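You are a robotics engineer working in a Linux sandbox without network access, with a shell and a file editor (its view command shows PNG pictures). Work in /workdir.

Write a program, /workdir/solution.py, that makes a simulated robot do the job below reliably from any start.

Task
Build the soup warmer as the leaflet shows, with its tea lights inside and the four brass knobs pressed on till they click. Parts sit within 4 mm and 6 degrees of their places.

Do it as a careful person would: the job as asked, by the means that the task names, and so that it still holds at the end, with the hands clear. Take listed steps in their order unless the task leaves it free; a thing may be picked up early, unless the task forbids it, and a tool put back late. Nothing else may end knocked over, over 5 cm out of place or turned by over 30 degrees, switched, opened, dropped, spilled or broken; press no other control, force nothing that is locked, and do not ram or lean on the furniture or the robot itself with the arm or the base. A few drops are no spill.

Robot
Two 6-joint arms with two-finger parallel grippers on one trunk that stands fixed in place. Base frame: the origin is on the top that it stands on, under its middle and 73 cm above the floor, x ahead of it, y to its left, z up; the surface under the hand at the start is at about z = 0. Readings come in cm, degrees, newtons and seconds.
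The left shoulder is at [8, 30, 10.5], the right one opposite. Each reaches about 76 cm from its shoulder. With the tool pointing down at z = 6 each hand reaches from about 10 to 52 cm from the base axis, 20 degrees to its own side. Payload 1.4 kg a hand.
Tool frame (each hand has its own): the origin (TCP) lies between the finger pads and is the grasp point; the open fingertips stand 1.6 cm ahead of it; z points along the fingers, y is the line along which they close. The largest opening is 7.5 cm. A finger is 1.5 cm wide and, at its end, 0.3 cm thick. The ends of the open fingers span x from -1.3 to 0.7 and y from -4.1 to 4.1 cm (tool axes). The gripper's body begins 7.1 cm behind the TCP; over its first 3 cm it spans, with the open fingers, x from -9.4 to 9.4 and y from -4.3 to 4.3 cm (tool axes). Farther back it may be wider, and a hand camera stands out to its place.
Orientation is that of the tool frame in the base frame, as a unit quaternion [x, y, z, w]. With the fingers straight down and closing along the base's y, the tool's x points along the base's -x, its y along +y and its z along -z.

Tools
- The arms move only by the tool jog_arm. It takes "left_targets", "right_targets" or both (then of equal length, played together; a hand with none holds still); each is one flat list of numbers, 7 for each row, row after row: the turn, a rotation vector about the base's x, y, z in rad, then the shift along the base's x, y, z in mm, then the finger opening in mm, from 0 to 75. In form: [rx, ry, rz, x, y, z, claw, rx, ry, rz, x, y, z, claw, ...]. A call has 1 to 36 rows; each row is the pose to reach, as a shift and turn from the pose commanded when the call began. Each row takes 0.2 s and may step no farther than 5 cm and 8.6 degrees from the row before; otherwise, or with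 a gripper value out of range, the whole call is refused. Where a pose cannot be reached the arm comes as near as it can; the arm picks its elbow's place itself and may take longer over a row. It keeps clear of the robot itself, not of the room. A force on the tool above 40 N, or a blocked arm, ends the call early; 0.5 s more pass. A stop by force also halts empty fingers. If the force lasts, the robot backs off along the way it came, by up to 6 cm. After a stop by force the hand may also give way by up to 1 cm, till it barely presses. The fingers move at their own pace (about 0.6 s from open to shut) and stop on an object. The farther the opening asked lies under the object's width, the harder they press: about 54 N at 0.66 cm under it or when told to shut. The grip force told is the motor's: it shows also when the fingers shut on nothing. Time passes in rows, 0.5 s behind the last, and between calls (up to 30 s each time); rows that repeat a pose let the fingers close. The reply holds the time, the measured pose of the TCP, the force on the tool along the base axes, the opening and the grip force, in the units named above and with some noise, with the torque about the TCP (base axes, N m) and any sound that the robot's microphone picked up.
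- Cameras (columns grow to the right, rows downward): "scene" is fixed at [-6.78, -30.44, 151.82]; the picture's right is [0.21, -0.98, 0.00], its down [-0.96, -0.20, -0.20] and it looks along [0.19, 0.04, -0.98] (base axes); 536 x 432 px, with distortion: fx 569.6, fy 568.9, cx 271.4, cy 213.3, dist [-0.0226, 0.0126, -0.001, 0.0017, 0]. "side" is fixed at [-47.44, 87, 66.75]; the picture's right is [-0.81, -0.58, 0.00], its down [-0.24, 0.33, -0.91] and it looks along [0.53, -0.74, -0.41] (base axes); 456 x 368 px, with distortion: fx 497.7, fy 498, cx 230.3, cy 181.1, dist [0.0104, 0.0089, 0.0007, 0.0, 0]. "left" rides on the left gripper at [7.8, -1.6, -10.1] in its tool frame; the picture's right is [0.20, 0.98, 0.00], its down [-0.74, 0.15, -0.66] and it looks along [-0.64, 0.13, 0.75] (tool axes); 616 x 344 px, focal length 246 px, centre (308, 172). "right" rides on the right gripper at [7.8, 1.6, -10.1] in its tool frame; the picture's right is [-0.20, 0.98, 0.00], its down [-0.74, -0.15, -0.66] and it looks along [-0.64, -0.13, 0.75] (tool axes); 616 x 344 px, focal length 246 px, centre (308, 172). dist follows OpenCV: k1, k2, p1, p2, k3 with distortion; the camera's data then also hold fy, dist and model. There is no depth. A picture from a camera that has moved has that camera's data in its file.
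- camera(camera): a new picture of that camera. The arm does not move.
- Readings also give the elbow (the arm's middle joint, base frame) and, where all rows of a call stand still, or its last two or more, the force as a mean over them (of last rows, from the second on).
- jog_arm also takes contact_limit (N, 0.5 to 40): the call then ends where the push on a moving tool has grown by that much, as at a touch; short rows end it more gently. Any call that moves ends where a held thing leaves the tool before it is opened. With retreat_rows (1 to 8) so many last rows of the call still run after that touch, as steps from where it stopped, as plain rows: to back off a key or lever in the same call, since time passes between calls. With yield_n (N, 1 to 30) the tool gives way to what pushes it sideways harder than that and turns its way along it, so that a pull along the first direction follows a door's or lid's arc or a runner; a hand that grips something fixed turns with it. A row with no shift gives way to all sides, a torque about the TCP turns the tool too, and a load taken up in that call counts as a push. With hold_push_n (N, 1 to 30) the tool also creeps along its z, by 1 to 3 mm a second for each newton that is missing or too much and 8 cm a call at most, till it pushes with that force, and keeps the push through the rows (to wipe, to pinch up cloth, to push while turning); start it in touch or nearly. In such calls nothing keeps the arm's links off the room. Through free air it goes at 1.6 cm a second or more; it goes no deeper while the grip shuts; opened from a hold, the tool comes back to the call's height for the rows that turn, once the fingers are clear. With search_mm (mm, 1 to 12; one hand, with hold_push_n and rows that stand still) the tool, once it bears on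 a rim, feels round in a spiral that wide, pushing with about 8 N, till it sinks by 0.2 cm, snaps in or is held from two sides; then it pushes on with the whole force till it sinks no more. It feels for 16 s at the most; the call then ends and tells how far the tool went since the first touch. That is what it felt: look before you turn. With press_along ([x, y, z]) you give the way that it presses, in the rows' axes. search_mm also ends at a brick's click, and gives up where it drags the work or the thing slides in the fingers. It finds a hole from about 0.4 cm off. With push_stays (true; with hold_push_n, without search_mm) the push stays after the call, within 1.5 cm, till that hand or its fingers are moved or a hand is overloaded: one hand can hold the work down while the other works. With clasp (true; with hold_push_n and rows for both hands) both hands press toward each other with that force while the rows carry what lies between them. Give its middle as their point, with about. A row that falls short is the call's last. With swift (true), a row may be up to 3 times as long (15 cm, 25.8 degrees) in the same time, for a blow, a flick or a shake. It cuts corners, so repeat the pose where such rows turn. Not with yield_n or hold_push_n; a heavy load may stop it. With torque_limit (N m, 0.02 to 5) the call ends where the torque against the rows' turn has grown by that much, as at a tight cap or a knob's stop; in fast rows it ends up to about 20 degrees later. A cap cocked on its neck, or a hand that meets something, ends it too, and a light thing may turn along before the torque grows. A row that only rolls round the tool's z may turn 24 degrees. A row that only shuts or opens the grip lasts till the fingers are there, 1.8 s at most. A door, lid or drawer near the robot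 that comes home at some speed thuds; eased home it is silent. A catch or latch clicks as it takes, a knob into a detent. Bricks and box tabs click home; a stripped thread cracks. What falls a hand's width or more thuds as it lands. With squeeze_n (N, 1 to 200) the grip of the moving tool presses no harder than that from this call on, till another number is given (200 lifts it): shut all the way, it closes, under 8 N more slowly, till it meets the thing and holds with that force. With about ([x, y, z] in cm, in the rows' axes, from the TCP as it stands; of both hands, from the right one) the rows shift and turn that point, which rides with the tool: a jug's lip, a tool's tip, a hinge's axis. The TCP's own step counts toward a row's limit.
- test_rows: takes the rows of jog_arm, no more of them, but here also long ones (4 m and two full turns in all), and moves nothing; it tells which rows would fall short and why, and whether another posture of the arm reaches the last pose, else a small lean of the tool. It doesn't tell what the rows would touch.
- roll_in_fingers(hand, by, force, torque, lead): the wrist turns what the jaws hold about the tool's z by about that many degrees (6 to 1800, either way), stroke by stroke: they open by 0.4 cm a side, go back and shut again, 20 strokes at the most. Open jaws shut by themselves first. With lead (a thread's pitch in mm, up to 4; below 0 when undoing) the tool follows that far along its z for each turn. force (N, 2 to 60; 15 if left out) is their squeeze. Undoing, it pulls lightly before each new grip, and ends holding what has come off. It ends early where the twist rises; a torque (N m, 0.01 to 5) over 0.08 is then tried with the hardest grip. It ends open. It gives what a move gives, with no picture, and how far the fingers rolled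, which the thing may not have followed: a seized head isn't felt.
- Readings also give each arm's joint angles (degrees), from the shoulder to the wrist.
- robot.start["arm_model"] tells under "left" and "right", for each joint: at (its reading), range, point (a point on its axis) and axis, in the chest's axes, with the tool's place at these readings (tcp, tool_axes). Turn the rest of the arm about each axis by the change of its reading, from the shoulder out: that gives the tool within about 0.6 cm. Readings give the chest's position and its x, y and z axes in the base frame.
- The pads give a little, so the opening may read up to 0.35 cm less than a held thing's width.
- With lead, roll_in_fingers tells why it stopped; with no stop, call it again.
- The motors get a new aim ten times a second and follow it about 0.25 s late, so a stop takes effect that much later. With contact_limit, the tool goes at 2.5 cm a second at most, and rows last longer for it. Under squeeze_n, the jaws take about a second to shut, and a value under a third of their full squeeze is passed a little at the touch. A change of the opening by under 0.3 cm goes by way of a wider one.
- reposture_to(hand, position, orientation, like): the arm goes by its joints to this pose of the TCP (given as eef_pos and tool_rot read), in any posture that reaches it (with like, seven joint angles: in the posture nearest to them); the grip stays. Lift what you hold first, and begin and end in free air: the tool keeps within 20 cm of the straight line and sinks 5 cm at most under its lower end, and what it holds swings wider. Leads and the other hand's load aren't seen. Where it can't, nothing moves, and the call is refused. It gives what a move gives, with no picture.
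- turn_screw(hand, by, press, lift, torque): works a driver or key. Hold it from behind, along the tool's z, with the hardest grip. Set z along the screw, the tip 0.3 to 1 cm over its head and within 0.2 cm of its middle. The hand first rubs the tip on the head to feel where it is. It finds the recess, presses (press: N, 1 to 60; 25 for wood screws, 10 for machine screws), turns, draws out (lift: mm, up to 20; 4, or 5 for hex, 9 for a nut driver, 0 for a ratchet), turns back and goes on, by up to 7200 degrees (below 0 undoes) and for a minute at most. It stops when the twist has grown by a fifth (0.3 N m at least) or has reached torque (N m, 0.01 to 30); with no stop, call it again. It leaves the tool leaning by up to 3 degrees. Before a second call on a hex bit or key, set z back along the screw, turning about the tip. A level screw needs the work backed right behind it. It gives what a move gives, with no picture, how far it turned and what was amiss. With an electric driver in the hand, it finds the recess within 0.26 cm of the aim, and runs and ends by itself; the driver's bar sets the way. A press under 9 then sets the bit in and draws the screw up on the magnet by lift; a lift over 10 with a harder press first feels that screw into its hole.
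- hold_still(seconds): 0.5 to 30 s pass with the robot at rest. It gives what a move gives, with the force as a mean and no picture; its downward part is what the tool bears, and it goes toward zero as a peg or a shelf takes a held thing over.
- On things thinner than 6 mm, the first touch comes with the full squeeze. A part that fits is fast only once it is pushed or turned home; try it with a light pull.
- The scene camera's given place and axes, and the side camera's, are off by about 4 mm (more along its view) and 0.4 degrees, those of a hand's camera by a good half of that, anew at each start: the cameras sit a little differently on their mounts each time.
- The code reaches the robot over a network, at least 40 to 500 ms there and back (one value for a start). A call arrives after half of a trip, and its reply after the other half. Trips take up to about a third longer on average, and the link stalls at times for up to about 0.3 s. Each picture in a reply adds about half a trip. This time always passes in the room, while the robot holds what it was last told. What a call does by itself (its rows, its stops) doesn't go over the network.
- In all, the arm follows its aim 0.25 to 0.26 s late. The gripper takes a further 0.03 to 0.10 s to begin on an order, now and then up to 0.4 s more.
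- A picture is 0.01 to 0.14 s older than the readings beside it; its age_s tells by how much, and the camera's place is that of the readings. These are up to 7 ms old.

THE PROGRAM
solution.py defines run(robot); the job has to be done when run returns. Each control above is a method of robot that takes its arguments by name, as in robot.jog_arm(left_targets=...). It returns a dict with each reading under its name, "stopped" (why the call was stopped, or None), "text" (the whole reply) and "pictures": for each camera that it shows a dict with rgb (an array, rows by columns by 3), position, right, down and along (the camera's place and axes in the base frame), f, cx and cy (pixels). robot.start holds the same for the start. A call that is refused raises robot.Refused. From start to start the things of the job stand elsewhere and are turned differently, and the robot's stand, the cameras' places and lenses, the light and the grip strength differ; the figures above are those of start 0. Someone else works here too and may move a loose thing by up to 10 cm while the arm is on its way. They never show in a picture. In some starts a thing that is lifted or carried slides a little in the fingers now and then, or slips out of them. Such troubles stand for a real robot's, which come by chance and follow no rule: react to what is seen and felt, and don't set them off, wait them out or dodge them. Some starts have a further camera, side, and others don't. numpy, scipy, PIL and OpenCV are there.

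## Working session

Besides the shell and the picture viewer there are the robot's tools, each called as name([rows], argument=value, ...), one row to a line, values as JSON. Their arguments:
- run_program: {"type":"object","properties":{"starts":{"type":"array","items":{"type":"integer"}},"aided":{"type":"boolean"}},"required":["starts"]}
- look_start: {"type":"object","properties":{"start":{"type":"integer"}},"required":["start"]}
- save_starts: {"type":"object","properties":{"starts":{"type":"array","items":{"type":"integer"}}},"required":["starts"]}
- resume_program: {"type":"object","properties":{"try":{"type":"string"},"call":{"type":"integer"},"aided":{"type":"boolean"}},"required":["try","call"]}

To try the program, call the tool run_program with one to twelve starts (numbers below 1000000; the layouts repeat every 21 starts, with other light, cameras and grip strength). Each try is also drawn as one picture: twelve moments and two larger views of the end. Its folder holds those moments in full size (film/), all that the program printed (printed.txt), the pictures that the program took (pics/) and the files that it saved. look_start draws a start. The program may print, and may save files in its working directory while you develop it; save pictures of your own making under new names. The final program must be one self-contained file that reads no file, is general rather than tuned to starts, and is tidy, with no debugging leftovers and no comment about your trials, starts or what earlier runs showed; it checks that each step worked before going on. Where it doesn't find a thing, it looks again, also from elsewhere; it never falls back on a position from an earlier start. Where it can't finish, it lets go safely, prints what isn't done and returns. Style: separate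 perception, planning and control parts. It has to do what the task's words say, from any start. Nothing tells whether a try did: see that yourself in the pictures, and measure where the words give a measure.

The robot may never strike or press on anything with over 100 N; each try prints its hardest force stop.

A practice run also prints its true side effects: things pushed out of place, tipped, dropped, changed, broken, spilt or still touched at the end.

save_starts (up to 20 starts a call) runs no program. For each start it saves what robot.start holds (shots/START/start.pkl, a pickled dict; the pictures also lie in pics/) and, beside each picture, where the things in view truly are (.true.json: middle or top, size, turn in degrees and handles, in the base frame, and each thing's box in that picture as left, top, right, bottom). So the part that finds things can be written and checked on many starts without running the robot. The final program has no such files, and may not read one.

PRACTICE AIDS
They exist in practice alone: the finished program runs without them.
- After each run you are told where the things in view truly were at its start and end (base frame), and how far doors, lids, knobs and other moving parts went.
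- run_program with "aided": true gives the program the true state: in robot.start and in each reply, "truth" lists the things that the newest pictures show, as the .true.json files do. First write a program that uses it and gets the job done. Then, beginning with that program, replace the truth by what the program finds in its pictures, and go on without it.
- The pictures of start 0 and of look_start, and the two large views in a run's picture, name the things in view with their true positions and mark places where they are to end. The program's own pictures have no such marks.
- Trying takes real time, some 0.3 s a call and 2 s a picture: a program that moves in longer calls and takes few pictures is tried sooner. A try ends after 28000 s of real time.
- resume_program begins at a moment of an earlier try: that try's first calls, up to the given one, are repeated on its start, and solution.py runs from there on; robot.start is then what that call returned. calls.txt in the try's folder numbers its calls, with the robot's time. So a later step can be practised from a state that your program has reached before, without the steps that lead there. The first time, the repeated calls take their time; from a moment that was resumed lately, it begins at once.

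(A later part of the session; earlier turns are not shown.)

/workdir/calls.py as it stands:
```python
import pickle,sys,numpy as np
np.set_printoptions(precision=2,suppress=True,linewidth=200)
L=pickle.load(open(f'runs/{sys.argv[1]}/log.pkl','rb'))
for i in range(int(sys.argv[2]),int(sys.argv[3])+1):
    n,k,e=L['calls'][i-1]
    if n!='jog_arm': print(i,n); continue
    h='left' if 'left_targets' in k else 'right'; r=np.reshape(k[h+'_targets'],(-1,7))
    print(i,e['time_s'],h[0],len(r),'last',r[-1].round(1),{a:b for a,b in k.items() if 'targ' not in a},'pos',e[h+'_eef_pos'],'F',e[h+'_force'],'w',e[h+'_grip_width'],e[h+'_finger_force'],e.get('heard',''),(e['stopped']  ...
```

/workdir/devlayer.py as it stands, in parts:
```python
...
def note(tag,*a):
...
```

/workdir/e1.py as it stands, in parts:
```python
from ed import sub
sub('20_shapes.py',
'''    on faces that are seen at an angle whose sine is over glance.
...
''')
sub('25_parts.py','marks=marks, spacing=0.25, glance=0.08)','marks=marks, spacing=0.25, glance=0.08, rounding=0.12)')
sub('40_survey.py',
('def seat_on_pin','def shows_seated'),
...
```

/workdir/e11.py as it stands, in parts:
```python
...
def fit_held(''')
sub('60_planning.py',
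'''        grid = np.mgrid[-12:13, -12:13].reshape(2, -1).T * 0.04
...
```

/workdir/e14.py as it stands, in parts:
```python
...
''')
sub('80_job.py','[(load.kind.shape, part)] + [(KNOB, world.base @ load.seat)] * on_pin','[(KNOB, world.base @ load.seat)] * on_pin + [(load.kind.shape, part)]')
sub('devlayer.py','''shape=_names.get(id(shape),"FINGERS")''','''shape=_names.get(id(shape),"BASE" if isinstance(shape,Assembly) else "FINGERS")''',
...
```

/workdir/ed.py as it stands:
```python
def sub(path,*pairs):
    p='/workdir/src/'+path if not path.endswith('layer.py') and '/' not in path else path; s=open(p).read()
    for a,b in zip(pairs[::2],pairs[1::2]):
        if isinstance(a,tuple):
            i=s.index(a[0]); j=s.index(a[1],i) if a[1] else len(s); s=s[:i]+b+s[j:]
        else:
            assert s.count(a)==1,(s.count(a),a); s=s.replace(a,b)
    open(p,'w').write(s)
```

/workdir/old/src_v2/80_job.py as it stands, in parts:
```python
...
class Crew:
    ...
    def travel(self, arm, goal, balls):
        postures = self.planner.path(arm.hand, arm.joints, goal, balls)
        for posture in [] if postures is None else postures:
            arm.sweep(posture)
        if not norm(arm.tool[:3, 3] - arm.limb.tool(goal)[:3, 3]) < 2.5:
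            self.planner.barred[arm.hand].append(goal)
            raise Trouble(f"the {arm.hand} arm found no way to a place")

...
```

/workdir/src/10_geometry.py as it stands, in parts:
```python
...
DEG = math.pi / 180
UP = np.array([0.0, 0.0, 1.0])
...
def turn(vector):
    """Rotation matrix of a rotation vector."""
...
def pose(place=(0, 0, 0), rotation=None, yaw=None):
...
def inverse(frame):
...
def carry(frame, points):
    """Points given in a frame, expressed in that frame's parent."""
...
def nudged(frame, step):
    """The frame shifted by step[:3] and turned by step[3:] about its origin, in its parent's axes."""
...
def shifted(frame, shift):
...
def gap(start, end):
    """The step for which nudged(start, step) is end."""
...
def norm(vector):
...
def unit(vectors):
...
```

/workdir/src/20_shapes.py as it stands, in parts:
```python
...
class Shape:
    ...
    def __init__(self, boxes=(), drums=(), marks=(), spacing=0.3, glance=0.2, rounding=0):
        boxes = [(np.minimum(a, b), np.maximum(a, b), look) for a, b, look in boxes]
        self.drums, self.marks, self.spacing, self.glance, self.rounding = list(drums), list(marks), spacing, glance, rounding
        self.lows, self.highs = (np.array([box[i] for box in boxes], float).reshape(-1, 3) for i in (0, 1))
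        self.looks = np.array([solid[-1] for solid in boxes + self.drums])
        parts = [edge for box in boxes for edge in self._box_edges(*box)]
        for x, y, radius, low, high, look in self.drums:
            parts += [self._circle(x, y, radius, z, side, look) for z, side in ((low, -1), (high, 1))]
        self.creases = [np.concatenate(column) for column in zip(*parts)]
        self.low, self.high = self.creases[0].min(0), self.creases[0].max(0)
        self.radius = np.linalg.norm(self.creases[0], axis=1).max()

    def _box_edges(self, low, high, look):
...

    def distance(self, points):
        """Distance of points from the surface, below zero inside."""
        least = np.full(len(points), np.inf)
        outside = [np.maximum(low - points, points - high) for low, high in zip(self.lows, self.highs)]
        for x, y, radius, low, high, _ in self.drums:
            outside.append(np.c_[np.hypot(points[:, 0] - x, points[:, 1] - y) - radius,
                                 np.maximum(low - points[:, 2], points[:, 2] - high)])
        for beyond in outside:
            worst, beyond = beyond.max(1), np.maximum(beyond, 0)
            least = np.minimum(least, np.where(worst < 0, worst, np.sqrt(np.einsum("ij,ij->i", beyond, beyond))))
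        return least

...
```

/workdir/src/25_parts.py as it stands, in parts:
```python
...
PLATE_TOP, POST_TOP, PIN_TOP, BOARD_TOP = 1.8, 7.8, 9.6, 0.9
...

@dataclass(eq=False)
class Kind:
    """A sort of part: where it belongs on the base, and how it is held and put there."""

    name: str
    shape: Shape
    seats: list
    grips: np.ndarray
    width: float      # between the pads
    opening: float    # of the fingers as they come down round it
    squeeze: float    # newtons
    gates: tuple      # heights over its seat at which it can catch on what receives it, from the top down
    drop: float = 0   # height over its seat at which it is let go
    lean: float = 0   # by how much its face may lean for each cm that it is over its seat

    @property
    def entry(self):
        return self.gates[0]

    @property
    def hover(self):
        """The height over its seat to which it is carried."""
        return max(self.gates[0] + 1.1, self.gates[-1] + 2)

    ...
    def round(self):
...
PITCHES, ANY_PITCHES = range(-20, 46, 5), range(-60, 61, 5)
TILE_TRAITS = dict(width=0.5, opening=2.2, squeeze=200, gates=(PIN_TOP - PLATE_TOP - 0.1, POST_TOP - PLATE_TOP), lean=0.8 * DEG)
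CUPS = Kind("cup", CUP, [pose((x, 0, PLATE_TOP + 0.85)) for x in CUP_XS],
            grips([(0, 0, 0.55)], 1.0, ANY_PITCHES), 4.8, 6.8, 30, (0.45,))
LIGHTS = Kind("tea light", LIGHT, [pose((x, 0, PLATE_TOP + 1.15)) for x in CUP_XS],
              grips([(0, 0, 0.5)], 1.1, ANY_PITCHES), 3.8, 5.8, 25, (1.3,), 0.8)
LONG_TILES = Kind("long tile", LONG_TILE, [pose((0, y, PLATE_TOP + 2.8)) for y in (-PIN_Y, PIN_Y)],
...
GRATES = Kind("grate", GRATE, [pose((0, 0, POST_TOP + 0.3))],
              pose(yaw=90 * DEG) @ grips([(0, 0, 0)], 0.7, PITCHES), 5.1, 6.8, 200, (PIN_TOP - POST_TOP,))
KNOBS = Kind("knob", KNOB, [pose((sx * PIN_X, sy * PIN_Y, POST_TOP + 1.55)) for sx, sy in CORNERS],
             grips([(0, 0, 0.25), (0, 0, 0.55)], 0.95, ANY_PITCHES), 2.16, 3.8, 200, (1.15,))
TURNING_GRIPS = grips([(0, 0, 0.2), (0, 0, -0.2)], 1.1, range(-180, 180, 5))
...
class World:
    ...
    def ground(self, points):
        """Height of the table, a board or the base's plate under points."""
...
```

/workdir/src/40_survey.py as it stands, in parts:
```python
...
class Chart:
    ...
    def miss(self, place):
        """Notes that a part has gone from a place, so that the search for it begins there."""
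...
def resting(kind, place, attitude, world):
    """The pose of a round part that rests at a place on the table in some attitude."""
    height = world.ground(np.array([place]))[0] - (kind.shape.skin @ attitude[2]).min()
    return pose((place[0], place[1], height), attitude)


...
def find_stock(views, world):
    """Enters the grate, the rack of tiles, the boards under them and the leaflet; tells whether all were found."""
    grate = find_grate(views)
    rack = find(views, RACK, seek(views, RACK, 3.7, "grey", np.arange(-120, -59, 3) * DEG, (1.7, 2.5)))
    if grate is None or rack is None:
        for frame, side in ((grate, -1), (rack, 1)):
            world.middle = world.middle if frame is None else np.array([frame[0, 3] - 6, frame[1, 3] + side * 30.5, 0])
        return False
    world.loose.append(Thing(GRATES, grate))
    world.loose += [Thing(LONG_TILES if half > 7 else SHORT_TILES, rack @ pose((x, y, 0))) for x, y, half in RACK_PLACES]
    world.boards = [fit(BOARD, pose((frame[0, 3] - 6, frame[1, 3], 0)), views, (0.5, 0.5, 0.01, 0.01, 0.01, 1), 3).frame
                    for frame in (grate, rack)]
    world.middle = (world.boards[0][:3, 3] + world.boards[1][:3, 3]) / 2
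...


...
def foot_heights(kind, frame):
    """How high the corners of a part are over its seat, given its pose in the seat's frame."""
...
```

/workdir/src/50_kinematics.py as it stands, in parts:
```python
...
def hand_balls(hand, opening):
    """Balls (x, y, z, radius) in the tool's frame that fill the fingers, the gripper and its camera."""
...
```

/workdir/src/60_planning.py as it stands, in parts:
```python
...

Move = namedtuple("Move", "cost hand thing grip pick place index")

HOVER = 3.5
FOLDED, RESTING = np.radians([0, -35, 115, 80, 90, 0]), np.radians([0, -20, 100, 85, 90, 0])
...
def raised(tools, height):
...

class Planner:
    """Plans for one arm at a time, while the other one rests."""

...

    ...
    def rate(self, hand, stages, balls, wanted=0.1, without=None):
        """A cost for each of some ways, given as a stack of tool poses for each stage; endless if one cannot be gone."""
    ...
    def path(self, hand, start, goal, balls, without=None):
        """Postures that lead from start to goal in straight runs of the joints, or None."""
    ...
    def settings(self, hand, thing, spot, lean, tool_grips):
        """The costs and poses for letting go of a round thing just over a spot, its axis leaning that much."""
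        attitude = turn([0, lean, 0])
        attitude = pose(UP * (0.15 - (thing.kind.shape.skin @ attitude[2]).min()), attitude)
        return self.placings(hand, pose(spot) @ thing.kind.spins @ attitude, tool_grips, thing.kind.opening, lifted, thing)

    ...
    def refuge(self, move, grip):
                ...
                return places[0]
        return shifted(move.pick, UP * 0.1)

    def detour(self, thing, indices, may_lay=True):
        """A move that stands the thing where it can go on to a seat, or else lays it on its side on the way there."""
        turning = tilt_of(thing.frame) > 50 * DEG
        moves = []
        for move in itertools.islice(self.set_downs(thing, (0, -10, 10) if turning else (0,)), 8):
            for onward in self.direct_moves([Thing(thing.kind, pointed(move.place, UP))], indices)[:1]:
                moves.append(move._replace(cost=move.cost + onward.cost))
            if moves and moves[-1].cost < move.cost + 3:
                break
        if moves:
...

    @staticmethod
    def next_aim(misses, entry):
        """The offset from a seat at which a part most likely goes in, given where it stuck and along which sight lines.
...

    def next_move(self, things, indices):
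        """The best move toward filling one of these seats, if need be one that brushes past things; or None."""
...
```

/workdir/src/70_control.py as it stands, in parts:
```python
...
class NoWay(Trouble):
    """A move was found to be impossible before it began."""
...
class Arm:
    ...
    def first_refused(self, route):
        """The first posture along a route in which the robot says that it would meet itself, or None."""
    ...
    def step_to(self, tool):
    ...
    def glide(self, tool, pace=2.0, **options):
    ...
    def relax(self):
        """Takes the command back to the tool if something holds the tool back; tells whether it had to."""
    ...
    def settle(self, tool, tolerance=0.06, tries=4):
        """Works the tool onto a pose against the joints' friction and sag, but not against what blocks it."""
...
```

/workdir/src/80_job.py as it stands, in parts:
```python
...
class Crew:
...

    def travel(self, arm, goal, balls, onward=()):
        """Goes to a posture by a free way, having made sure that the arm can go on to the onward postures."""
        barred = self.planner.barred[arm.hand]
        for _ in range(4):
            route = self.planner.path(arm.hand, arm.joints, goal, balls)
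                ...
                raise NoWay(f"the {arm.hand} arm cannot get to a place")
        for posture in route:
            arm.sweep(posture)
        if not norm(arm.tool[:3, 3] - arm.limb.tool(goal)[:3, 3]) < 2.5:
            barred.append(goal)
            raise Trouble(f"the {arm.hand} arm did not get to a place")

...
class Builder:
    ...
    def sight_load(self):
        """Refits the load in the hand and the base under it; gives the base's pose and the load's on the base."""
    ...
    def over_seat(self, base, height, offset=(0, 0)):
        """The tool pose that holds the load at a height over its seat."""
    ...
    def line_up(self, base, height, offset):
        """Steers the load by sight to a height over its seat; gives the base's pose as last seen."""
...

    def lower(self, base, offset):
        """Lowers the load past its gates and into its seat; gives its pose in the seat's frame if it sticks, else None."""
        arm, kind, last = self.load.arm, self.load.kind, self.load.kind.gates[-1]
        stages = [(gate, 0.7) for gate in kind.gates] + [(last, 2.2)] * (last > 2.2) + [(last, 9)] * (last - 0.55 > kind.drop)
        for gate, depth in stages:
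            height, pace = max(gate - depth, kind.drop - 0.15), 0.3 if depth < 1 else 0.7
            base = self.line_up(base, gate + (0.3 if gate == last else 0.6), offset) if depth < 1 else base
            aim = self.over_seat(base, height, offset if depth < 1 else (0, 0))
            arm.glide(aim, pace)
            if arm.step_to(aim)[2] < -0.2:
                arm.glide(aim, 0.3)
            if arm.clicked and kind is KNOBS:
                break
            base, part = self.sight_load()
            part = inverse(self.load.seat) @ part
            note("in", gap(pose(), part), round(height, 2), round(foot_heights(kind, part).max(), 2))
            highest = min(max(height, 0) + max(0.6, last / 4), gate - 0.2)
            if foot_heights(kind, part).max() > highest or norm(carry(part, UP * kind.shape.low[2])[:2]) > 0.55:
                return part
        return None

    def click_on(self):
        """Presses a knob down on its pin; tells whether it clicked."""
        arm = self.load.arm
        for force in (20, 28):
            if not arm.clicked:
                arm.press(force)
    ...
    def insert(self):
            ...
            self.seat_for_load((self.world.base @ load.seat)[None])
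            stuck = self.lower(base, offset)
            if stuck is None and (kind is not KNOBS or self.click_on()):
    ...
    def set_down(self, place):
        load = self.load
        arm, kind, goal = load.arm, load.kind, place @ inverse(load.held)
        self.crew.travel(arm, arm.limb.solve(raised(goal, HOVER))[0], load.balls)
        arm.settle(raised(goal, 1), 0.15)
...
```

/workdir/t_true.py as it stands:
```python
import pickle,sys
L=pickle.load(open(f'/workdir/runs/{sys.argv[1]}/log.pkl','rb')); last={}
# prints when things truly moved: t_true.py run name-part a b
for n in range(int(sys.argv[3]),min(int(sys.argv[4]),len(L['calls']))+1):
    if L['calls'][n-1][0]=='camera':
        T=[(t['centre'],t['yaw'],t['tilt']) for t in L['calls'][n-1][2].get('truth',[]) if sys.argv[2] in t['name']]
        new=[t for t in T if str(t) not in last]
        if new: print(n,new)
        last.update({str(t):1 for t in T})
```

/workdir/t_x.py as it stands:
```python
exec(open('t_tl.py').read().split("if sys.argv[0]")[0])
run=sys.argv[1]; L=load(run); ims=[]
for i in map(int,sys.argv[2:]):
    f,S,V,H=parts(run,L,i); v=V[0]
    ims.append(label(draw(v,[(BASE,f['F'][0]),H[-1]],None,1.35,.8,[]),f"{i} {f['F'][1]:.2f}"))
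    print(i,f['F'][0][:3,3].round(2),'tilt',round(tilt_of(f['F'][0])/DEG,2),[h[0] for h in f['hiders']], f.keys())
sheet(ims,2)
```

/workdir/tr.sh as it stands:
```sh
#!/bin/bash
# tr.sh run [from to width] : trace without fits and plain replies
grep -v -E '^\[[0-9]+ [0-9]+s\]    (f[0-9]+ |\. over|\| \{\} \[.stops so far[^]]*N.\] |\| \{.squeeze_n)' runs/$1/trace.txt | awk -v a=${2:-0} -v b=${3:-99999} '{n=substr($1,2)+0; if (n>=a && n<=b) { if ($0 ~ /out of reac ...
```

```bash
cd /workdir; cat > e2.py <<'EOF'
from ed import sub
sub('25_parts.py',
'''    gates: tuple      # heights over its seat at which it can catch on what receives it, from the top down
''','''    gates: tuple      # at which it can catch on what receives it, from the top down
''',
'''        return self.gates[0]

''','''        return self.gates[0].height

''',
'max(self.gates[0] + 1.1, self.gates[-1] + 2)','max(self.entry + 1.1, self.gates[-1].height + 2)',
'''@dataclass(eq=False)
class Kind:''','''Gate = namedtuple("Gate", "height capture", defaults=[(0.14, 0.14)])   # over the seat; how far off in x and y a part passes


@dataclass(eq=False)
class Kind:''',
'''TILE_TRAITS = dict(width=0.5, opening=2.2, squeeze=200, gates=(PIN_TOP - PLATE_TOP - 0.1, POST_TOP - PLATE_TOP), lean=0.8 * DEG)''',
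'''TILE_TRAITS = dict(width=0.5, opening=2.2, squeeze=200, lean=0.8 * DEG,
                   gates=(Gate(PIN_TOP - PLATE_TOP - 0.1, (0.22, 0.9)), Gate(POST_TOP - PLATE_TOP, (0.9, 0.13))))''',
'30, (0.45,))','30, (Gate(0.45),))','25, (1.3,), 0.8)','25, (Gate(1.3),), 0.8)','200, (PIN_TOP - POST_TOP,))','200, (Gate(PIN_TOP - POST_TOP),))','200, (1.15,))','200, (Gate(1.15),))')
sub('60_planning.py',
'''Move = namedtuple("Move", "cost hand thing grip pick place index")
''','''Move = namedtuple("Move", "cost hand thing grip pick place index")
Miss = namedtuple("Miss", "place sight gate")   # where a part stuck and the line along which it was seen, in its seat's frame
''',
('    @staticmethod\n    def next_aim','    def next_move'),'',
'''class Planner:''','''def next_aim(misses):
    """The offset from a seat at which a part most likely goes in, after these misses.

    A part that seemed higher than the gate on which it stood was misjudged along the line of sight.
    """
    grid, biases = np.mgrid[-15:16, -15:16].reshape(2, -1).T * 0.04, []
    belief, way = np.ones(len(grid)), unit(misses[0].sight[:2])
    for place, sight, gate in misses:
        belief *= 1 - 0.8 * np.exp(-(((grid - place[:2]) / gate.capture) ** 2).sum(1))
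        excess = place[2] - gate.height
        biases.append(sight[:2] * sight[2] / (sight[2] ** 2 + 0.15) * np.clip(excess, -0.3, 0.3) * (abs(excess) < 0.45))
    errors = (grid - np.mean(biases, 0)) @ np.transpose([way / 0.2, np.array([-way[1], way[0]]) / 0.13])
    return grid[(belief * np.exp(-0.5 * (errors ** 2).sum(1))).argmax()]


class Planner:''',
'''        return shifted(move.pick, UP * 0.1)
''','''        return shifted(move.pick, UP * 0.1)

    def landing(self, move, place, grip):
        """The tool pose that sets a part down at a place; one that has slipped is righted as far as the arm can."""
        planned, kind = place @ move.grip, move.thing.kind
        tools = np.array([nudged(planned, share * gap(planned, place @ grip)) for share in (1, 0.5, 0)])
        for tool in tools:
            tool[2, 3] += kind.shape.bottom(place) - kind.shape.bottom(tool @ inverse(grip))
        costs = self.rate(move.hand, [tools, raised(tools, HOVER)], hand_balls(move.hand, kind.opening), without=move.thing)
        return next(iter(tools[np.isfinite(costs)]), tools[-1])
''')
sub('20_shapes.py','''    def distance(self, points):''','''    def bottom(self, frame):
        """The height of the lowest point when the shape is at a pose."""
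        return carry(frame, self.skin)[:, 2].min()

    def distance(self, points):''',
'''        self.low, self.high = self.creases[0].min(0), self.creases[0].max(0)
        self.radius = np.linalg.norm(self.creases[0], axis=1).max()
''','''        self.skin = self.creases[0]
        self.low, self.high, self.radius = self.skin.min(0), self.skin.max(0), np.linalg.norm(self.skin, axis=1).max()
''')
sub('40_survey.py','''    height = world.ground(np.array([place]))[0] - (kind.shape.skin @ attitude[2]).min()
''','''    height = world.ground(np.array([place]))[0] - kind.shape.bottom(pose(rotation=attitude))
''')
sub('60_planning.py','''        attitude = turn([0, lean, 0])
        attitude = pose(UP * (0.15 - (thing.kind.shape.skin @ attitude[2]).min()), attitude)
''','''        attitude = pose(rotation=turn([0, lean, 0]))
        attitude[2, 3] = 0.15 - thing.kind.shape.bottom(attitude)
''')
sub('80_job.py',
('''        barred = self.planner.barred[arm.hand]
        for _ in range(4):''','''        for posture in route:'''),
'''        barred, route = self.planner.barred[arm.hand], self.route(arm, goal, balls, onward)
''',
'''    def travel(self, arm, goal, balls, onward=()):
        """Goes to a posture by a free way, having made sure that the arm can go on to the onward postures."""
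''','''    def route(self, arm, goal, balls, onward):
        """A free way to a posture, from which the robot says that it can go on to the onward postures."""
        for _ in range(4 if np.isfinite([goal, *onward]).all() else 0):
            route = self.planner.path(arm.hand, arm.joints, goal, balls)
            refused = goal if route is None else arm.first_refused([*route, *onward])
            if refused is None:
                return route
            self.planner.barred[arm.hand].append(refused)
            if min(norm((refused - posture) * Planner.PACE) for posture in (goal, *onward)) < 5:
                break
        raise NoWay(f"the {arm.hand} arm cannot get to a place")

    def travel(self, arm, goal, balls, onward=()):
''',
'''        barred, route = self.planner.barred[arm.hand], self.route(arm, goal, balls, onward)
        for posture in route:
''','''        for posture in self.route(arm, goal, balls, onward):
''',
'''            barred.append(goal)
''','''            self.planner.barred[arm.hand].append(goal)
''',
('    def lower(self','    def click_on'),
'''    def lower(self, base, offset):
        """Lowers the load past its gates and into its seat; gives the miss if it sticks, else None."""
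        load = self.load
        arm, kind, last = load.arm, load.kind, load.kind.gates[-1]
        stages = [(gate, 0.7) for gate in kind.gates]
        stages += [(last, 2.2)] * (last.height > 2.2) + [(last, 9)] * (last.height - 0.55 > kind.drop)
        for gate, depth in stages:
            height, entering = max(gate.height - depth, kind.drop - 0.15), depth < 1
            if entering:
                base = self.line_up(base, gate.height + (0.3 if gate is last else 0.6), offset)
            aim = self.over_seat(base, height, offset * entering)
            arm.glide(aim, 0.3 if entering else 0.7)
            if arm.step_to(aim)[2] < -0.2:
                arm.glide(aim, 0.3)
            if arm.clicked and kind is KNOBS:
                break
            base, part = self.sight_load()
            part = inverse(load.seat) @ part
            note("in", gap(pose(), part), round(height, 2), round(foot_heights(kind, part).max(), 2), offset)
            highest = min(max(height, 0) + max(0.6, last.height / 4), gate.height - 0.2)
            if foot_heights(kind, part).max() > highest or norm(carry(part, UP * kind.shape.low[2])[:2] - offset / 2) > 0.55:
                eye = (part @ inverse(load.held) @ arm.limb.mount)[:3, 3]
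                return Miss(part[:3, 3], unit(part[:3, 3] - eye), gate)
        return None

''',
('            stuck = self.lower(base, offset)','        return False'),
'''            miss = self.lower(base, offset)
            if miss is None and (kind is not KNOBS or self.click_on()):
                return True
            arm.relax()
            arm.settle(self.over_seat(base, kind.hover, miss.place[:2] if miss else offset), 0.3)
            if miss:
                misses.append(miss)
                offset = next_aim(misses) - np.clip(miss.place[:2] - offset, -0.2, 0.2) / 2
''',
'''        arm, kind, goal = load.arm, load.kind, place @ inverse(load.held)
''','''        arm, kind, goal = load.arm, load.kind, self.planner.landing(load.move, place, inverse(load.held))
''')
EOF
python3 e2.py; ./mk.sh; grep -h -E "slipped|left the tool|leaves the tool|thud" runs/0{1[5-9],2}*/trace.txt /dev/null | cut -c1-200 | head -20;  grep -c -E "slipped|left the tool|thud" runs/0{1[5-9],2}*/trace.txt | grep -v ":0"
```

```text
[150 226s]    | {} ['stopped in row 4 (right hand): the held thing left the tool; the commanded pose is now the measured one'] STOP stopped in row 4 (right hand): the held thing left the tool; the com
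[669 1098s]    | {} ['stopped in row 4 (right hand): the held thing left the tool; the commanded pose is now the measured one'] STOP stopped in row 4 (right hand): the held thing left the tool; the co
[219 352s]    | {} ['stopped in row 4 (left hand): the held thing left the tool; the commanded pose is now the measured one'] STOP stopped in row 4 (left hand): the held thing left the tool; the comma
[973 1264s]   TROUBLE a knob slipped out of the fingers
runs/016_start13/trace.txt:1
runs/016_start6/trace.txt:1
runs/021_start1/trace.txt:1
runs/022_start19/trace.txt:1
```

```bash
cd /workdir; ./tr.sh 016_start13 135 165 130 | head -12; echo; ./tr.sh 016_start6 655 680 130 | head -12; echo; ./tr.sh 021_start1 205 230 130 | head; echo; ./tr.sh 022_start19 955 985 130 | head -12;  python3 calls.py 022_start19 968 974 | cut -c1-170
```

```text
[135] seat 1
[148] . in [0.5 0. -0.7 -0.3 -0.1 0.2] -0.15 -0.07
[150] | {} ['stopped in row 4 (right hand): the held thing left the tool; the commanded pose is now the measured one'] STOP stoppe
[151] confirm cup 1 right
[152] -> truth [34.4, -26.8, 2.7] y-101.0 T0 SEATED
[152] examine tl[9. 10.3 0.8]T0 right
[160] -> truth [9.6, 11.4, 0.9] y-154.0 T0 tl[9.2 10.9 0.8]T0r-0.08 tl[9. 0.7 0.8]T0
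[160] examine tl[9. 0.7 0.8]T0 right
[164] ? (row 36: joint 6 at its end (1 is at the shoulder); short by 0.6 cm an

[667] . in [1. 0.8 8. -0. -0. 0.3] 0.65 0.8
[669] | {} ['stopped in row 4 (right hand): the held thing left the tool; the commanded pose is now the measured one'] STOP stoppe
[670] confirm tl 1 right
[671] -> truth [18.9, -11.9, 3.1] y108.0 T0 SEATED
[671] examine tl[21. 22.6 1.6]T0 left
[680] -> truth [20.8, 23.2, 1.8] y92.0 T0 tl[20.7 22.5 1.7]T0l+0.08
[680] pick left tl[20.7 22.5 1.7]T0l c2.5 ->2 [30.4 -10.1 3. ]T0 pitch10

[217] . in [-0.2 -0.9 8.4 0.2 -0.1 -0. ] 0.65 0.84
[219] | {} ['stopped in row 4 (left hand): the held thing left the tool; the commanded pose is now the measured one'] STOP stopped
[220] confirm tl 2 left
[221] -> truth [38.3, 26.1, 3.1] y-16.0 T0 SEATED
[221] examine tl[17.7 67.9 0.8]T0 left
[228] -> truth [16.9, 67.9, 0.9] y-2.0 T0 tl[17.9 67.8 0.8]T0l+0.14
[228] pick left tl[17.9 67.8 0.8]T0l c2.1 ->1 [39. 13.8 2.9]T0 pitch5

[956] . in [-0.6 -0.2 3.8 0.1 0.2 -0.1] 0.4 0.38
[958] . in [-0.5 -0.2 -0.3 0.1 0.1 -0.1] -0.15 -0.03
[959] | {'hold_push_n': 20, 'press_along': [0, 0, -1]} ['heard: snap'] [0.9, 0.4, 18.5] 2.05 59.0
[960] | {'hold_push_n': 2, 'press_along': [0, 0, -1]} [] [-2.3, -2.5, 7.5] 2.05 59.5
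[961] | {} ['stopped in row 1 (right hand): the force on the tool passed its limit at 40 N (the readings are from after the stop);
[962] confirm knob 1 right
[963] -> truth [27.6, -6.8, 9.4] y120.0 T0 SEATED
[963] pick right knob[22.2 -31.7 1.8]T2r c1.5 ->0 [37.7 -9. 9.4]T0 pitch11
[973] TROUBLE a knob slipped out of the fingers
[973] recover
[975] miss
[975] pick right knob[14.9 3. 0.8]T0r c1.5 ->0 [37.7 -9. 9.4]T0 pitch15
968 1259.0 r 1 last [-0.   0.  -0.   1.2 -1.  -9.5 38. ] {} pos [22.99, -32.41, 6.17] F [-1.0, -0.5, 1.3] w 3.84 0.1  
969 1260.4 r 4 last [  0.    0.    0.   -0.7   1.1 -27.9  38. ] {} pos [22.97, -32.35, 3.43] F [-0.3, -1.4, 1.1] w 3.84 0.1  
970 1261.3 r 1 last [ 0.   0.   0.  -0.5  0.6 -2.5 38. ] {} pos [22.86, -32.3, 3.2] F [0.5, -0.6, 0.7] w 3.84 0.0  
971 1262.3 r 1 last [0. 0. 0. 0. 0. 0. 0.] {'squeeze_n': 200} pos [22.84, -32.35, 3.2] F [0.7, 0.4, 1.0] w 2.1 59.3  
972 1264.0 r 5 last [ 0.  -0.   0.  -0.3 -1.  40.1  0. ] {} pos [22.62, -32.43, 6.98] F [-0.6, 1.2, -0.5] w 0.0 39.5  
973 camera
974 1265.2 r 1 last [ 0.   0.   0.   0.   0.   0.  29.6] {} pos [22.64, -32.42, 7.04] F [-0.6, 0.3, -0.4] w 2.99 0.0  
```

run_program(starts=[19,3], aided=true)

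```text
start 19: the program ran to its end; ended at 1085 s after 711 calls; force stops 0; side effects: none; picture: runs/024_start19/film.png
truly, at the start (base frame, cm): warmer base middle [35.7, 1.3, 4.8], turned 74.0 degrees; candle cup middle [34.0, 49.7, 0.9], turned 39.0 degrees; tea light middle [13.1, 46.3, 0.9], turned -155.0 degrees; candle cup middle [17.9, -2.8, 0.9], turned -106.0 degrees; tea light middle [11.6, 13.6, 0.9], turned -163.0 degrees; candle cup middle [20.4, 5.7, 0.9], turned 50.0 degrees; tea light middle [21.5, 17.9, 1.8], turned -93.0 degrees; long flower tile middle [43.0, -29.9, 3.7], turned -92.0 degrees; long flower tile middle [37.6, -29.8, 3.7], turned -92.0 degrees; short flower tile middle [32.0, -22.8, 3.7], turned -92.0 degrees; short flower tile middle [31.6, -36.4, 3.7], turned -92.0 degrees; warmer grate middle [39.0, 30.5, 2.4], turned -90.0 degrees; brass corner knob middle [22.8, -32.4, 1.8], turned -56.0 degrees; brass corner knob middle [15.8, -8.9, 0.9], turned -44.0 degrees; brass corner knob middle [5.9, -45.4, 0.9], turned -89.0 degrees; brass corner knob middle [27.3, -36.0, 1.8], turned -128.0 degrees
truly, at the end (base frame, cm): warmer base middle [35.7, 1.3, 4.8], turned 74.0 degrees; candle cup middle [37.4, 7.2, 2.7], turned -53.0 degrees; tea light middle [35.5, 1.1, 3.1], turned 86.0 degrees; candle cup middle [34.0, -4.4, 2.7], turned -122.0 degrees; tea light middle [33.9, -4.3, 3.1], turned -165.0 degrees; candle cup middle [35.6, 1.2, 2.7], turned 18.0 degrees; tea light middle [37.3, 7.3, 3.1], turned -97.0 degrees; long flower tile middle [30.4, 2.9, 4.6], turned -106.0 degrees; long flower tile middle [37.7, -33.1, 3.7], turned -91.0 degrees; short flower tile middle [32.0, -22.8, 3.7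], turned -92.0 degrees; short flower tile middle [31.7, -36.4, 3.7], turned -92.0 degrees; warmer grate middle [39.0, 30.5, 2.4], turned -90.0 degrees; brass corner knob middle [22.9, -32.4, 1.8], turned -56.0 degrees; brass corner knob middle [15.8, -8.9, 0.9], turned -44.0 degrees; brass corner knob middle [5.9, -45.4, 0.9], turned -89.0 degrees; brass corner knob middle [27.4, -36.0, 1.8], turned -128.0 degrees
Not done, because no long tile was found. Still to be fitted: 1 x long tile, 2 x short tile, 1 x grate, 4 x knob.
seated 7 calls 711 time 1085.0 cpu 211 | 372 a pose is out of reach | 409 a pose is out of reach | 441 a pose is out of reach | 467 a long tile slipped out of the fingers | 555 no long tile was found | 635 no long tile was found | 709 no long tile was found

start 3: the program ran to its end; ended at 1073 s after 836 calls; force stops 0; side effects: none; picture: runs/024_start3/film.png
truly, at the start (base frame, cm): warmer base middle [36.7, 21.1, 4.8], turned -74.0 degrees; candle cup middle [12.2, 42.0, 0.9], turned -82.0 degrees; tea light middle [27.0, 50.3, 1.8], turned 1.0 degrees; candle cup middle [20.7, 14.0, 0.9], turned -9.0 degrees; tea light middle [5.6, 48.2, 0.9], turned -160.0 degrees; candle cup middle [19.6, 69.2, 0.9], turned -49.0 degrees; tea light middle [30.4, 70.1, 0.9], turned 73.0 degrees; long flower tile middle [42.5, -9.3, 3.7], turned -91.0 degrees; long flower tile middle [37.1, -9.2, 3.7], turned -91.0 degrees; short flower tile middle [31.5, -2.2, 3.7], turned -91.0 degrees; short flower tile middle [31.1, -15.8, 3.7], turned -91.0 degrees; warmer grate middle [39.0, 50.5, 2.4], turned -90.0 degrees; brass corner knob middle [21.5, -29.8, 0.9], turned 32.0 degrees; brass corner knob middle [58.0, -2.9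, 0.9], turned 29.0 degrees; brass corner knob middle [51.4, -10.6, 0.9], turned -86.0 degrees; brass corner knob middle [27.7, -1.9, 1.8], turned 89.0 degrees
truly, at the end (base frame, cm): warmer base middle [37.4, 20.9, 4.8], turned -71.0 degrees; candle cup middle [35.4, 26.5, 2.7], turned -127.0 degrees; tea light middle [37.1, 21.1, 3.1], turned -56.0 degrees; candle cup middle [37.3, 21.0, 2.7], turned 25.0 degrees; tea light middle [35.4, 26.4, 3.1], turned 80.0 degrees; candle cup middle [39.3, 15.3, 2.7], turned -135.0 degrees; tea light middle [39.1, 15.4, 3.1], turned -14.0 degrees; long flower tile middle [42.6, 22.7, 4.6], turned -71.0 degrees; long flower tile middle [32.2, 19.2, 4.6], turned -71.0 degrees; short flower tile middle [34.1, 30.4, 4.6], turned 19.0 degrees; short flower tile middle [40.6, 11.5, 4.6], turned 19.0 degrees; warmer grate middle [37.4, 21.0, 8.1], turned -71.0 degrees; brass corner knob middle [39.4, 32.2, 9.4], turned -176.0 degrees; brass corner knob middle [45.8, 13.2, 9.4], turned 33.0 degrees; brass corner knob middle [35.4, 9.7, 9.4], turned -53.0 degrees; brass corner knob middle [28.9, 28.6, 9.4], turned 122.0 degrees
seated 15 calls 836 time 1072.7 cpu 225 |
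```

```bash
cd /workdir; ./tr.sh 024_start19 335 480 150 | head -70
```

```text
[345] seat 0
[372] . in [12.4 -2.2 59.9 -5.9 -2.8 1. ] 7.0 6.48 [0. 0.]
[372] TROUBLE a pose is out of reach
[372] -> truth [40.9, -0.5, 12.3] y-105.0 T4 NOT
[372] recover
[373] set_down
[381] examine long tile[37.2 -29.2 3.8]T0r right
[387] -> truth [37.6, -31.3, 3.7] y-92.0 T0 long tile[37.2 -30.7 3.8]T0r+0.07
[387] pick right long tile[37.2 -30.7 3.8]T0r c2.3 ->0 [40.6 0.4 4.6]T0 pitch10
[397] seat 0
[409] TROUBLE a pose is out of reach
[409] -> truth [40.8, -0.5, 13.8] y-105.0 T7 NOT
[409] recover
[409] set_down
[418] examine long tile[37.2 -30.7 3.9]T0r right
[424] -> truth [37.5, -32.7, 3.7] y-92.0 T0 long tile[37.1 -32.1 3.9]T0r-0.03
[424] pick right long tile[37.1 -32.1 3.9]T0r c2.3 ->0 [40.9 -0.2 4.6]T0 pitch10
[436] seat 0
[441] TROUBLE a pose is out of reach
[441] -> truth [41.0, -0.7, 13.2] y-105.0 T7 NOT
[441] recover
[442] set_down
[450] examine long tile[37.1 -32.1 4. ]T0r right
[456] -> truth [37.6, -32.7, 3.7] y-92.0 T0 long tile[37.1 -32. 4. ]T0r-0.13
[456] pick right long tile[37.1 -32. 4. ]T0r c2.3 ->0 [40.8 -0.2 4.6]T0 pitch10
[467] TROUBLE a long tile slipped out of the fingers
[467] recover
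[469] miss
[469] search long tile
```

```bash
cd /workdir; ./tr.sh 024_start3 290 840 120 | grep -v -E "examine|confirm|pick|truth.*knob\[" | head -70; python3 t_true.py 024_start3 base 1 840
```

```text
[295] seat 1
[308] . in [-1.5 -0.3 70.6 0.3 0.1 0.3] 7.0 7.08 [0. 0.]
[315] . in [-1.5 -0.6 52.6 -0.1 -0.1 0. ] 5.3 5.28 [0. 0.]
[317] . in [-0.6 0.1 37.7 -0.3 -0.1 -0. ] 3.8 3.79 [0. 0.]
[320] . in [-0.3 0.5 1.2 0.2 -0.1 0.1] -0.15 0.13 [0. 0.]
[326] -> truth [31.4, 19.7, 4.6] y-74.0 T0 SEATED
[332] -> truth [42.5, -9.3, 3.7] y-91.0 T0 long tile[43.1 -10.2 3.7]T0l-0.14
[344] seat 0
[361] . in [-0.2 0.2 68. -0. -0.3 -0.2] 7.0 6.85 [0. 0.]
[366] . in [-0.8 -0.1 54.7 -0.2 -0.3 -0.2] 5.3 5.53 [0. 0.]
[368] . in [-0.8 0.5 36.1 -0.1 -0.4 0.1] 3.8 3.67 [0. 0.]
[371] . in [1. -0.2 4.7 0.2 -8.5 -0.1] -0.15 1.86 [0. 0.]
[389] . in [-0.7 2.5 72.6 0.1 -0.6 -0.2] 7.0 7.36 [-0.05 0.13]
[399] . in [0.1 0.1 52.6 -0.3 -0. -0.3] 5.3 5.27 [-0.05 0.13]
[401] . in [0.1 -0. 40.3 -0.1 -0.4 -0.3] 3.8 4.11 [-0.05 0.13]
[404] . in [0.6 -0. 0.2 0.3 -0.6 -0.1] -0.15 0.12 [-0.05 0.13]
[407] -> truth [42.0, 22.6, 4.6] y-75.0 T0 SEATED
[413] -> truth [31.5, -2.2, 3.7] y-91.0 T0 short tile[32.1 -3. 3.7]T0l+0.06 short tile[32.3 -17. 3.7]T0
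[423] seat 1
[437] . in [-1.1 2.2 70.8 0.2 0.1 0.2] 7.0 7.09 [0. 0.]
[450] . in [-0.6 -0.2 53. -0.1 0.2 -0.4] 5.3 5.32 [0. 0.]
[452] . in [-0.7 -0.3 38.5 -0.3 0.1 -0.2] 3.8 3.86 [0. 0.]
[455] . in [-0.3 -0.1 -5.2 -0.4 -8.9 -0.3] -0.15 0.26 [0. 0.]
[461] -> truth [33.9, 30.7, 4.6] y15.0 T0 SEATED
[467] -> truth [31.1, -15.8, 3.7] y-91.0 T0 short tile[31.8 -16.5 3.7]T0l-0.07
[478] seat 0
[498] . in [-1.4 -0.1 69.9 0.1 0.3 -0.2] 7.0 7.02 [0. 0.]
[512] . in [-1.2 2.3 62.1 -0.4 -0.5 0.1] 5.3 6.25 [0. 0.]
[528] . in [-2.1 -0.6 68.8 0.5 0.5 0.3] 7.0 6.93 [-0.14 -0.14]
[534] . in [-1.4 -0.8 52.8 -0.3 -0.2 -0. ] 5.3 5.3 [-0.14 -0.14]
[537] . in [-1.2 -0.1 37. 0.1 0.2 -0.2] 3.8 3.72 [-0.14 -0.14]
[540] . in [4.6 -0.2 -7.4 -0.3 -20.3 0.1] -0.15 1.0 [-0.14 -0.14]
 REACH 542 joint 4 at its end (1 is at the shoulder
[554] . in [-2.1 -0.4 69.8 -0.9 0.3 -0.2] 7.0 7.01 [-0.26 -0.18]
[563] . in [-2.4 -1.4 53.3 0.3 0. -0.3] 5.3 5.34 [-0.26 -0.18]
[565] . in [-2.3 -1.3 37.6 0.3 0.2 -0.3] 3.8 3.78 [-0.26 -0.18]
[568] . in [-1.6 -0. 2. -0.3 0.5 -0.1] -0.15 0.25 [-0.26 -0.18]
[574] -> truth [40.6, 11.5, 4.6] y19.0 T0 SEATED
[580] -> truth [39.0, 50.5, 2.4] y-90.0 T0 grate[40. 49.7 2.4]T0l+0.05
[591] seat 0
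[604] . in [-0.6 -1.1 10.6 -0.1 0. 0. ] 1.1 1.07 [0. 0.]
[606] . in [0.1 0.4 0.2 -0.1 0. 0.1] -0.15 0.04 [0. 0.]
[609] -> truth [37.4, 21.0, 8.1] y-71.0 T0 SEATED
[626] seat 3
[640] . in [-0.4 0.2 5.5 0. -0.1 -0.1] 0.45 0.55 [0. 0.]
[641] | {} ['heard: snap'] [0.5, -3.1, -0.1] 2.05 54.3
[645] -> truth [28.9, 28.6, 9.4] y122.0 T0 SEATED
[665] seat 1
[683] . in [-0.5 0.2 1.2 -0.1 0.6 0. ] 0.45 0.12 [0. 0.]
[686] . in [-0.3 0.2 1.3 -0.1 -0.1 -0. ] -0.15 0.13 [0. 0.]
[687] | {'hold_push_n': 20, 'press_along': [0, 0, -1]} ['heard: snap'] [-0.6, -1.3, 14.8] 2.05 54.1
[688] | {'hold_push_n': 2, 'press_along': [0, 0, -1]} [] [-3.4, -5.7, 9.0] 2.07 53.8
[691] -> truth [35.4, 9.7, 9.4] y-53.0 T0 SEATED
[709] set_down
[741] seat 2
[758] . in [-0.8 0.6 5.7 -0. -0.1 -0. ] 0.45 0.57 [0. 0.]
[760] | {} ['heard: snap'] [0.8, -0.7, 1.6] 2.01 53.8
[763] -> truth [39.4, 32.2, 9.4] y-176.0 T0 SEATED
[782] set_down
[815] seat 0
[830] . in [-0.2 0.2 4. -0.3 0.5 -0.2] 0.45 0.4 [0. 0.]
[831] | {} ['heard: snap'] [4.4, -1.3, 4.5] 2.07 53.9
[834] -> truth [45.8, 13.2, 9.4] y33.0 T0 SEATED
1 [([36.7, 21.1, 4.8], -74.0, 0)]
376 [([36.7, 21.1, 4.8], -75.0, 0)]
545 [([37.4, 20.9, 4.8], -71.0, 0)]
```

```bash
cd /workdir; python3 t_true.py 024_start3 long 366 376;  python3 t_true.py 024_start3 short 452 456; python3 t_true.py 024_start3 short 537 546;  awk '{n=substr($1,2)+0; if (n==371 || n==540) print}' runs/024_start3/trace.txt | awk '{print $1,$3,$4,$6,$7,$0}' | sed -E 's/^(\S+ \S+ \S+ \S+ \S+) .* (T[0-9]+) moved/\1 \2/' | awk '$4>0.42 || NR<5' | head -30; echo; python3 t_true.py 024_start19 long 345 372; awk '{n=substr($1,2)+0; if (n>=345 && n<=372) print}' runs/024_start19/trace.txt | grep -E "over|BASE" | cut -c1-120
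```

```text
366 [([41.9, 22.7, 10.0], -75.0, 1), ([31.4, 19.7, 4.6], -74.0, 0)]
368 [([42.0, 22.7, 8.2], -74.0, 1)]
371 [([42.0, 22.7, 4.6], -75.0, 1)]
376 [([41.9, 22.7, 13.0], -74.0, 5)]
452 [([34.1, 30.8, 8.3], 15.0, 1), ([31.1, -15.8, 3.7], -91.0, 0)]
455 [([34.1, 30.8, 4.6], 15.0, 0)]
537 [([33.9, 30.7, 4.6], 15.0, 0), ([39.4, 11.5, 8.1], 15.0, 1)]
540 [([39.4, 11.5, 4.6], 15.0, 1)]
545 [([34.1, 30.4, 4.6], 19.0, 0), ([39.9, 12.4, 13.8], 15.0, 9)]
[371 f237 LONG_TILE 0.68 n16 T0 [ 0.  -0.   0.  -0.1  0.   0.1]
[371 f238 LONG_TILE 0.74 n16 T1 [ 0.1 -0.2  0.5 -1.1 -0.3  0.1]
[371 f239 LONG_TILE 0.85 n16 T8 [ 0.  -0.4 -1.1 -0.4 -0.   0. ]
[371 f240 LONG_TILE 0.67 n16 T6 [ 0.3 -0.5  1.6 -2.  -0.6  0.2]
[371 f241 BASE 0.82 n223 T0 [-0.1  0.6 -0.1 -0.   0.2  0. ]
[371 . in 1. -0.2 [371 485s]    . in [ 1.  -0.2  4.7  0.2 -8.5 -0.1] -0.15 1.86 [0. 0.]
[540 f425 SHORT_TILE 0.96 n6 T20 [ 1.6  0.5 -2.4  0.8 -2.1  0.3]
[540 f426 SHORT_TILE 0.46 n18 T10 [ 0.   0.1  0.4  0.2 -0.5  0.1]
[540 f440 BASE 0.70 n327 T0 [ 0.1 -0.3 -0.1  0.   0.1  0. ]
[540 . in 4.6 -0.2 [540 654s]    . in [  4.6  -0.2  -7.4  -0.3 -20.3   0.1] -0.15 1.0 [-0.14 -0.14]

345 [([30.4, 2.9, 4.6], -106.0, 0), ([37.7, -29.8, 7.2], -91.0, 0)]
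349 [([40.4, 0.0, 13.6], -107.0, 6)]
354 [([40.7, 0.0, 12.9], -106.0, 6)]
359 [([40.8, 0.0, 13.4], -106.0, 7)]
363 [([40.8, -0.1, 13.6], -105.0, 7)]
372 [([40.9, -0.5, 12.3], -105.0, 4)]
[349 519s]    f218 BASE sup 0.90 n228 d0.6 at [35.29  2.05 -0.02] T0 moved [ 1.2 -0.6 -0.2 -0.2  0.   0.2]
[354 524s]    f243 BASE sup 0.87 n236 d0.4 at [35.28  1.93  0.15] T0 moved [-0.1 -1.2  1.5 -0.5  0.1  0.2]
[354 524s]    . over [ 0.9  3.5 -2.  -6.2 -0.2  0.1]
[359 528s]    f268 BASE sup 0.58 n248 d0.6 at [35.36  1.59  0.47] T1 moved [ 0.8 -3.3  4.7 -0.8  0.1  0.5]
[359 528s]    . over [ 3.   4.1 -0.2 -6.7 -0.6 -0.7]
[363 532s]    f293 BASE sup 0.58 n242 d0.6 at [35.46  1.27  0.6 ] T1 moved [ 1.  -3.2  6.  -0.7  0.2 -0. ]
[363 532s]    . over [ 3.9  5.1  0.4 -6.8  0.1  0.2]
[372 542s]    f318 BASE sup 0.85 n214 d0.6 at [35.29  1.92  0.04] T0 moved [-1.7  6.5  0.4 -0.2  0.2 -0.7]
[372 542s] recover
```

```bash
cd /workdir; OMP_NUM_THREADS=1 python3 t_x.py 024_start19 243 268 293 318 | cut -c1-60; python3 calls.py 024_start19 346 373 | cut -c1-150; python3 - <<'EOF'
import pickle
L=pickle.load(open('/workdir/runs/024_start19/log.pkl','rb'))
for n in (348,353,358,362,371): print(n,L['calls'][n-1][2]['right_joint angles'])
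print(L['start']['arm_model']['right']['range'])
EOF
```

```text
243 [35.28  1.93  0.15] tilt 0.47 ['CUP', 'CUP', 'CUP', 'LIG
268 [35.36  1.59  0.47] tilt 0.86 ['CUP', 'CUP', 'CUP', 'LIG
293 [35.46  1.27  0.6 ] tilt 0.71 ['CUP', 'CUP', 'CUP', 'LIG
318 [35.29  1.92  0.04] tilt 0.28 ['CUP', 'CUP', 'CUP', 'LIG
346 test_rows
347 517.2 r 12 last [ -0.   -0.1  -0.3 -10.9 272.9 103.2   0. ] {} pos [36.33, -6.17, 18.78] F [-4.8, -5.4, -5.6] w 0.45 59.0  
348 518.7 r 4 last [  0.    0.    0.   30.4  26.5 -41.7   0. ] {} pos [39.18, -3.61, 14.79] F [4.8, 5.1, 2.1] w 0.45 58.8  
349 camera
350 521.0 r 1 last [-0.   0.   0.   3.4  0.9 -5.6  0. ] {} pos [39.49, -3.39, 14.28] F [-0.4, -0.7, 0.0] w 0.45 58.9  
351 521.9 r 1 last [ 0.   0.   0.   0.3 -1.3 -0.5  0. ] {} pos [39.66, -3.58, 14.24] F [-0.4, -0.2, -1.6] w 0.45 59.2  
352 522.7 r 1 last [ 0.   0.  -0.  -0.8  0.4 -0.1  0. ] {} pos [39.66, -3.57, 14.23] F [-0.8, 0.6, -1.1] w 0.45 59.6  
353 523.5 r 1 last [ 0.   0.  -0.  -1.4  0.5 -0.   0. ] {} pos [39.51, -3.55, 14.17] F [5.7, 6.4, 1.6] w 0.45 58.8  
354 camera
355 525.6 r 1 last [-0.  -0.  -0.   0.1 -0.1  2.7  0. ] {} pos [39.48, -3.56, 14.15] F [-1.6, -2.4, -2.1] w 0.45 59.3  
356 526.5 r 1 last [-0.  -0.  -0.   0.4  0.   2.9  0. ] {} pos [39.47, -3.55, 14.19] F [-1.5, -2.1, -3.1] w 0.45 59.3  
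357 527.3 r 1 last [ 0.   0.   0.   0.5 -0.1  2.5  0. ] {} pos [39.56, -3.5, 14.63] F [-1.4, -1.8, -3.3] w 0.45 59.1  
358 528.1 r 1 last [-0.   0.   0.  -0.3 -0.3 -1.1  0. ] {} pos [39.6, -3.54, 14.6] F [-0.7, -0.6, -1.5] w 0.45 58.8  
359 camera
360 530.4 r 1 last [-0.   0.   0.   0.4 -2.3  2.   0. ] {} pos [39.49, -3.59, 14.93] F [6.6, 3.7, 2.6] w 0.45 59.8  
361 531.3 r 1 last [-0.   0.   0.   1.5 -1.8 -1.3  0. ] {} pos [39.56, -3.83, 14.69] F [7.0, 5.8, 3.0] w 0.45 58.9  
362 532.1 r 1 last [ 0.  -0.  -0.   0.5  0.3  0.6  0. ] {} pos [39.67, -3.75, 14.86] F [-4.7, -6.2, -5.0] w 0.45 59.3  
363 camera
364 534.4 r 1 last [ 0.   0.  -0.   0.9 -3.9 -0.5  0. ] {} pos [39.82, -4.33, 14.37] F [2.5, 1.6, 0.0] w 0.45 59.2  
365 535.3 r 1 last [ 0.  -0.   0.  -0.4  1.1  2.7  0. ] {} pos [39.85, -4.2, 14.92] F [-1.3, -1.3, -2.1] w 0.45 59.0  
366 536.1 r 1 last [-0.   0.  -0.  -0.5  0.3 -0.6  0. ] {} pos [39.84, -4.18, 14.93] F [-1.6, -1.0, -2.2] w 0.45 59.0  
367 537.0 r 1 last [-0.   0.  -0.  -0.8  0.4 -1.2  0. ] {} pos [39.8, -4.1, 14.88] F [1.1, 1.0, -0.7] w 0.45 58.6  
368 537.8 r 1 last [-0.   0.  -0.  -0.4 -0.4 -0.7  0. ] {} pos [39.74, -4.21, 14.54] F [2.6, 1.5, 0.5] w 0.45 58.6  
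369 538.6 r 1 last [ 0.  -0.   0.   0.1  0.4  1.6  0. ] {} pos [39.77, -4.17, 14.77] F [-0.5, 0.3, -2.3] w 0.45 59.2  
370 540.7 r 7 last [  0.    0.    0.    1.2  -0.1 -12.2   0. ] {} pos [39.8, -4.15, 13.91] F [0.8, 0.6, 0.3] w 0.45 58.8  
371 542.1 r 4 last [-0.   0.   0.   0.9 -0.3 -3.6  0. ] {} pos [39.83, -4.12, 13.56] F [1.0, 0.0, -0.1] w 0.45 58.4  
372 camera
373 544.8 r 4 last [-0.   0.   0.  -1.6  0.1 21.7  0. ] {} pos [39.71, -4.17, 15.71] F [-2.2, -0.6, -3.1] w 0.45 59.4  
348 [40.9, 34.2, 0.0, 53.9, 80.0, 88.5, -30.8]
353 [40.8, 35.0, 0.0, 54.0, 79.4, 88.4, -31.7]
358 [40.9, 35.1, 0.0, 52.9, 80.2, 88.9, -31.6]
362 [40.7, 35.8, 0.0, 51.2, 81.8, 89.0, -32.7]
371 [39.4, 35.8, 0.0, 54.1, 79.9, 86.7, -33.4]
[[-148.0, 173.0], [-88.0, 118.0], [0.0, 0.0], [2.0, 175.0], [-88.0, 88.0], [2.0, 178.0], [-118.0, 118.0]]
```

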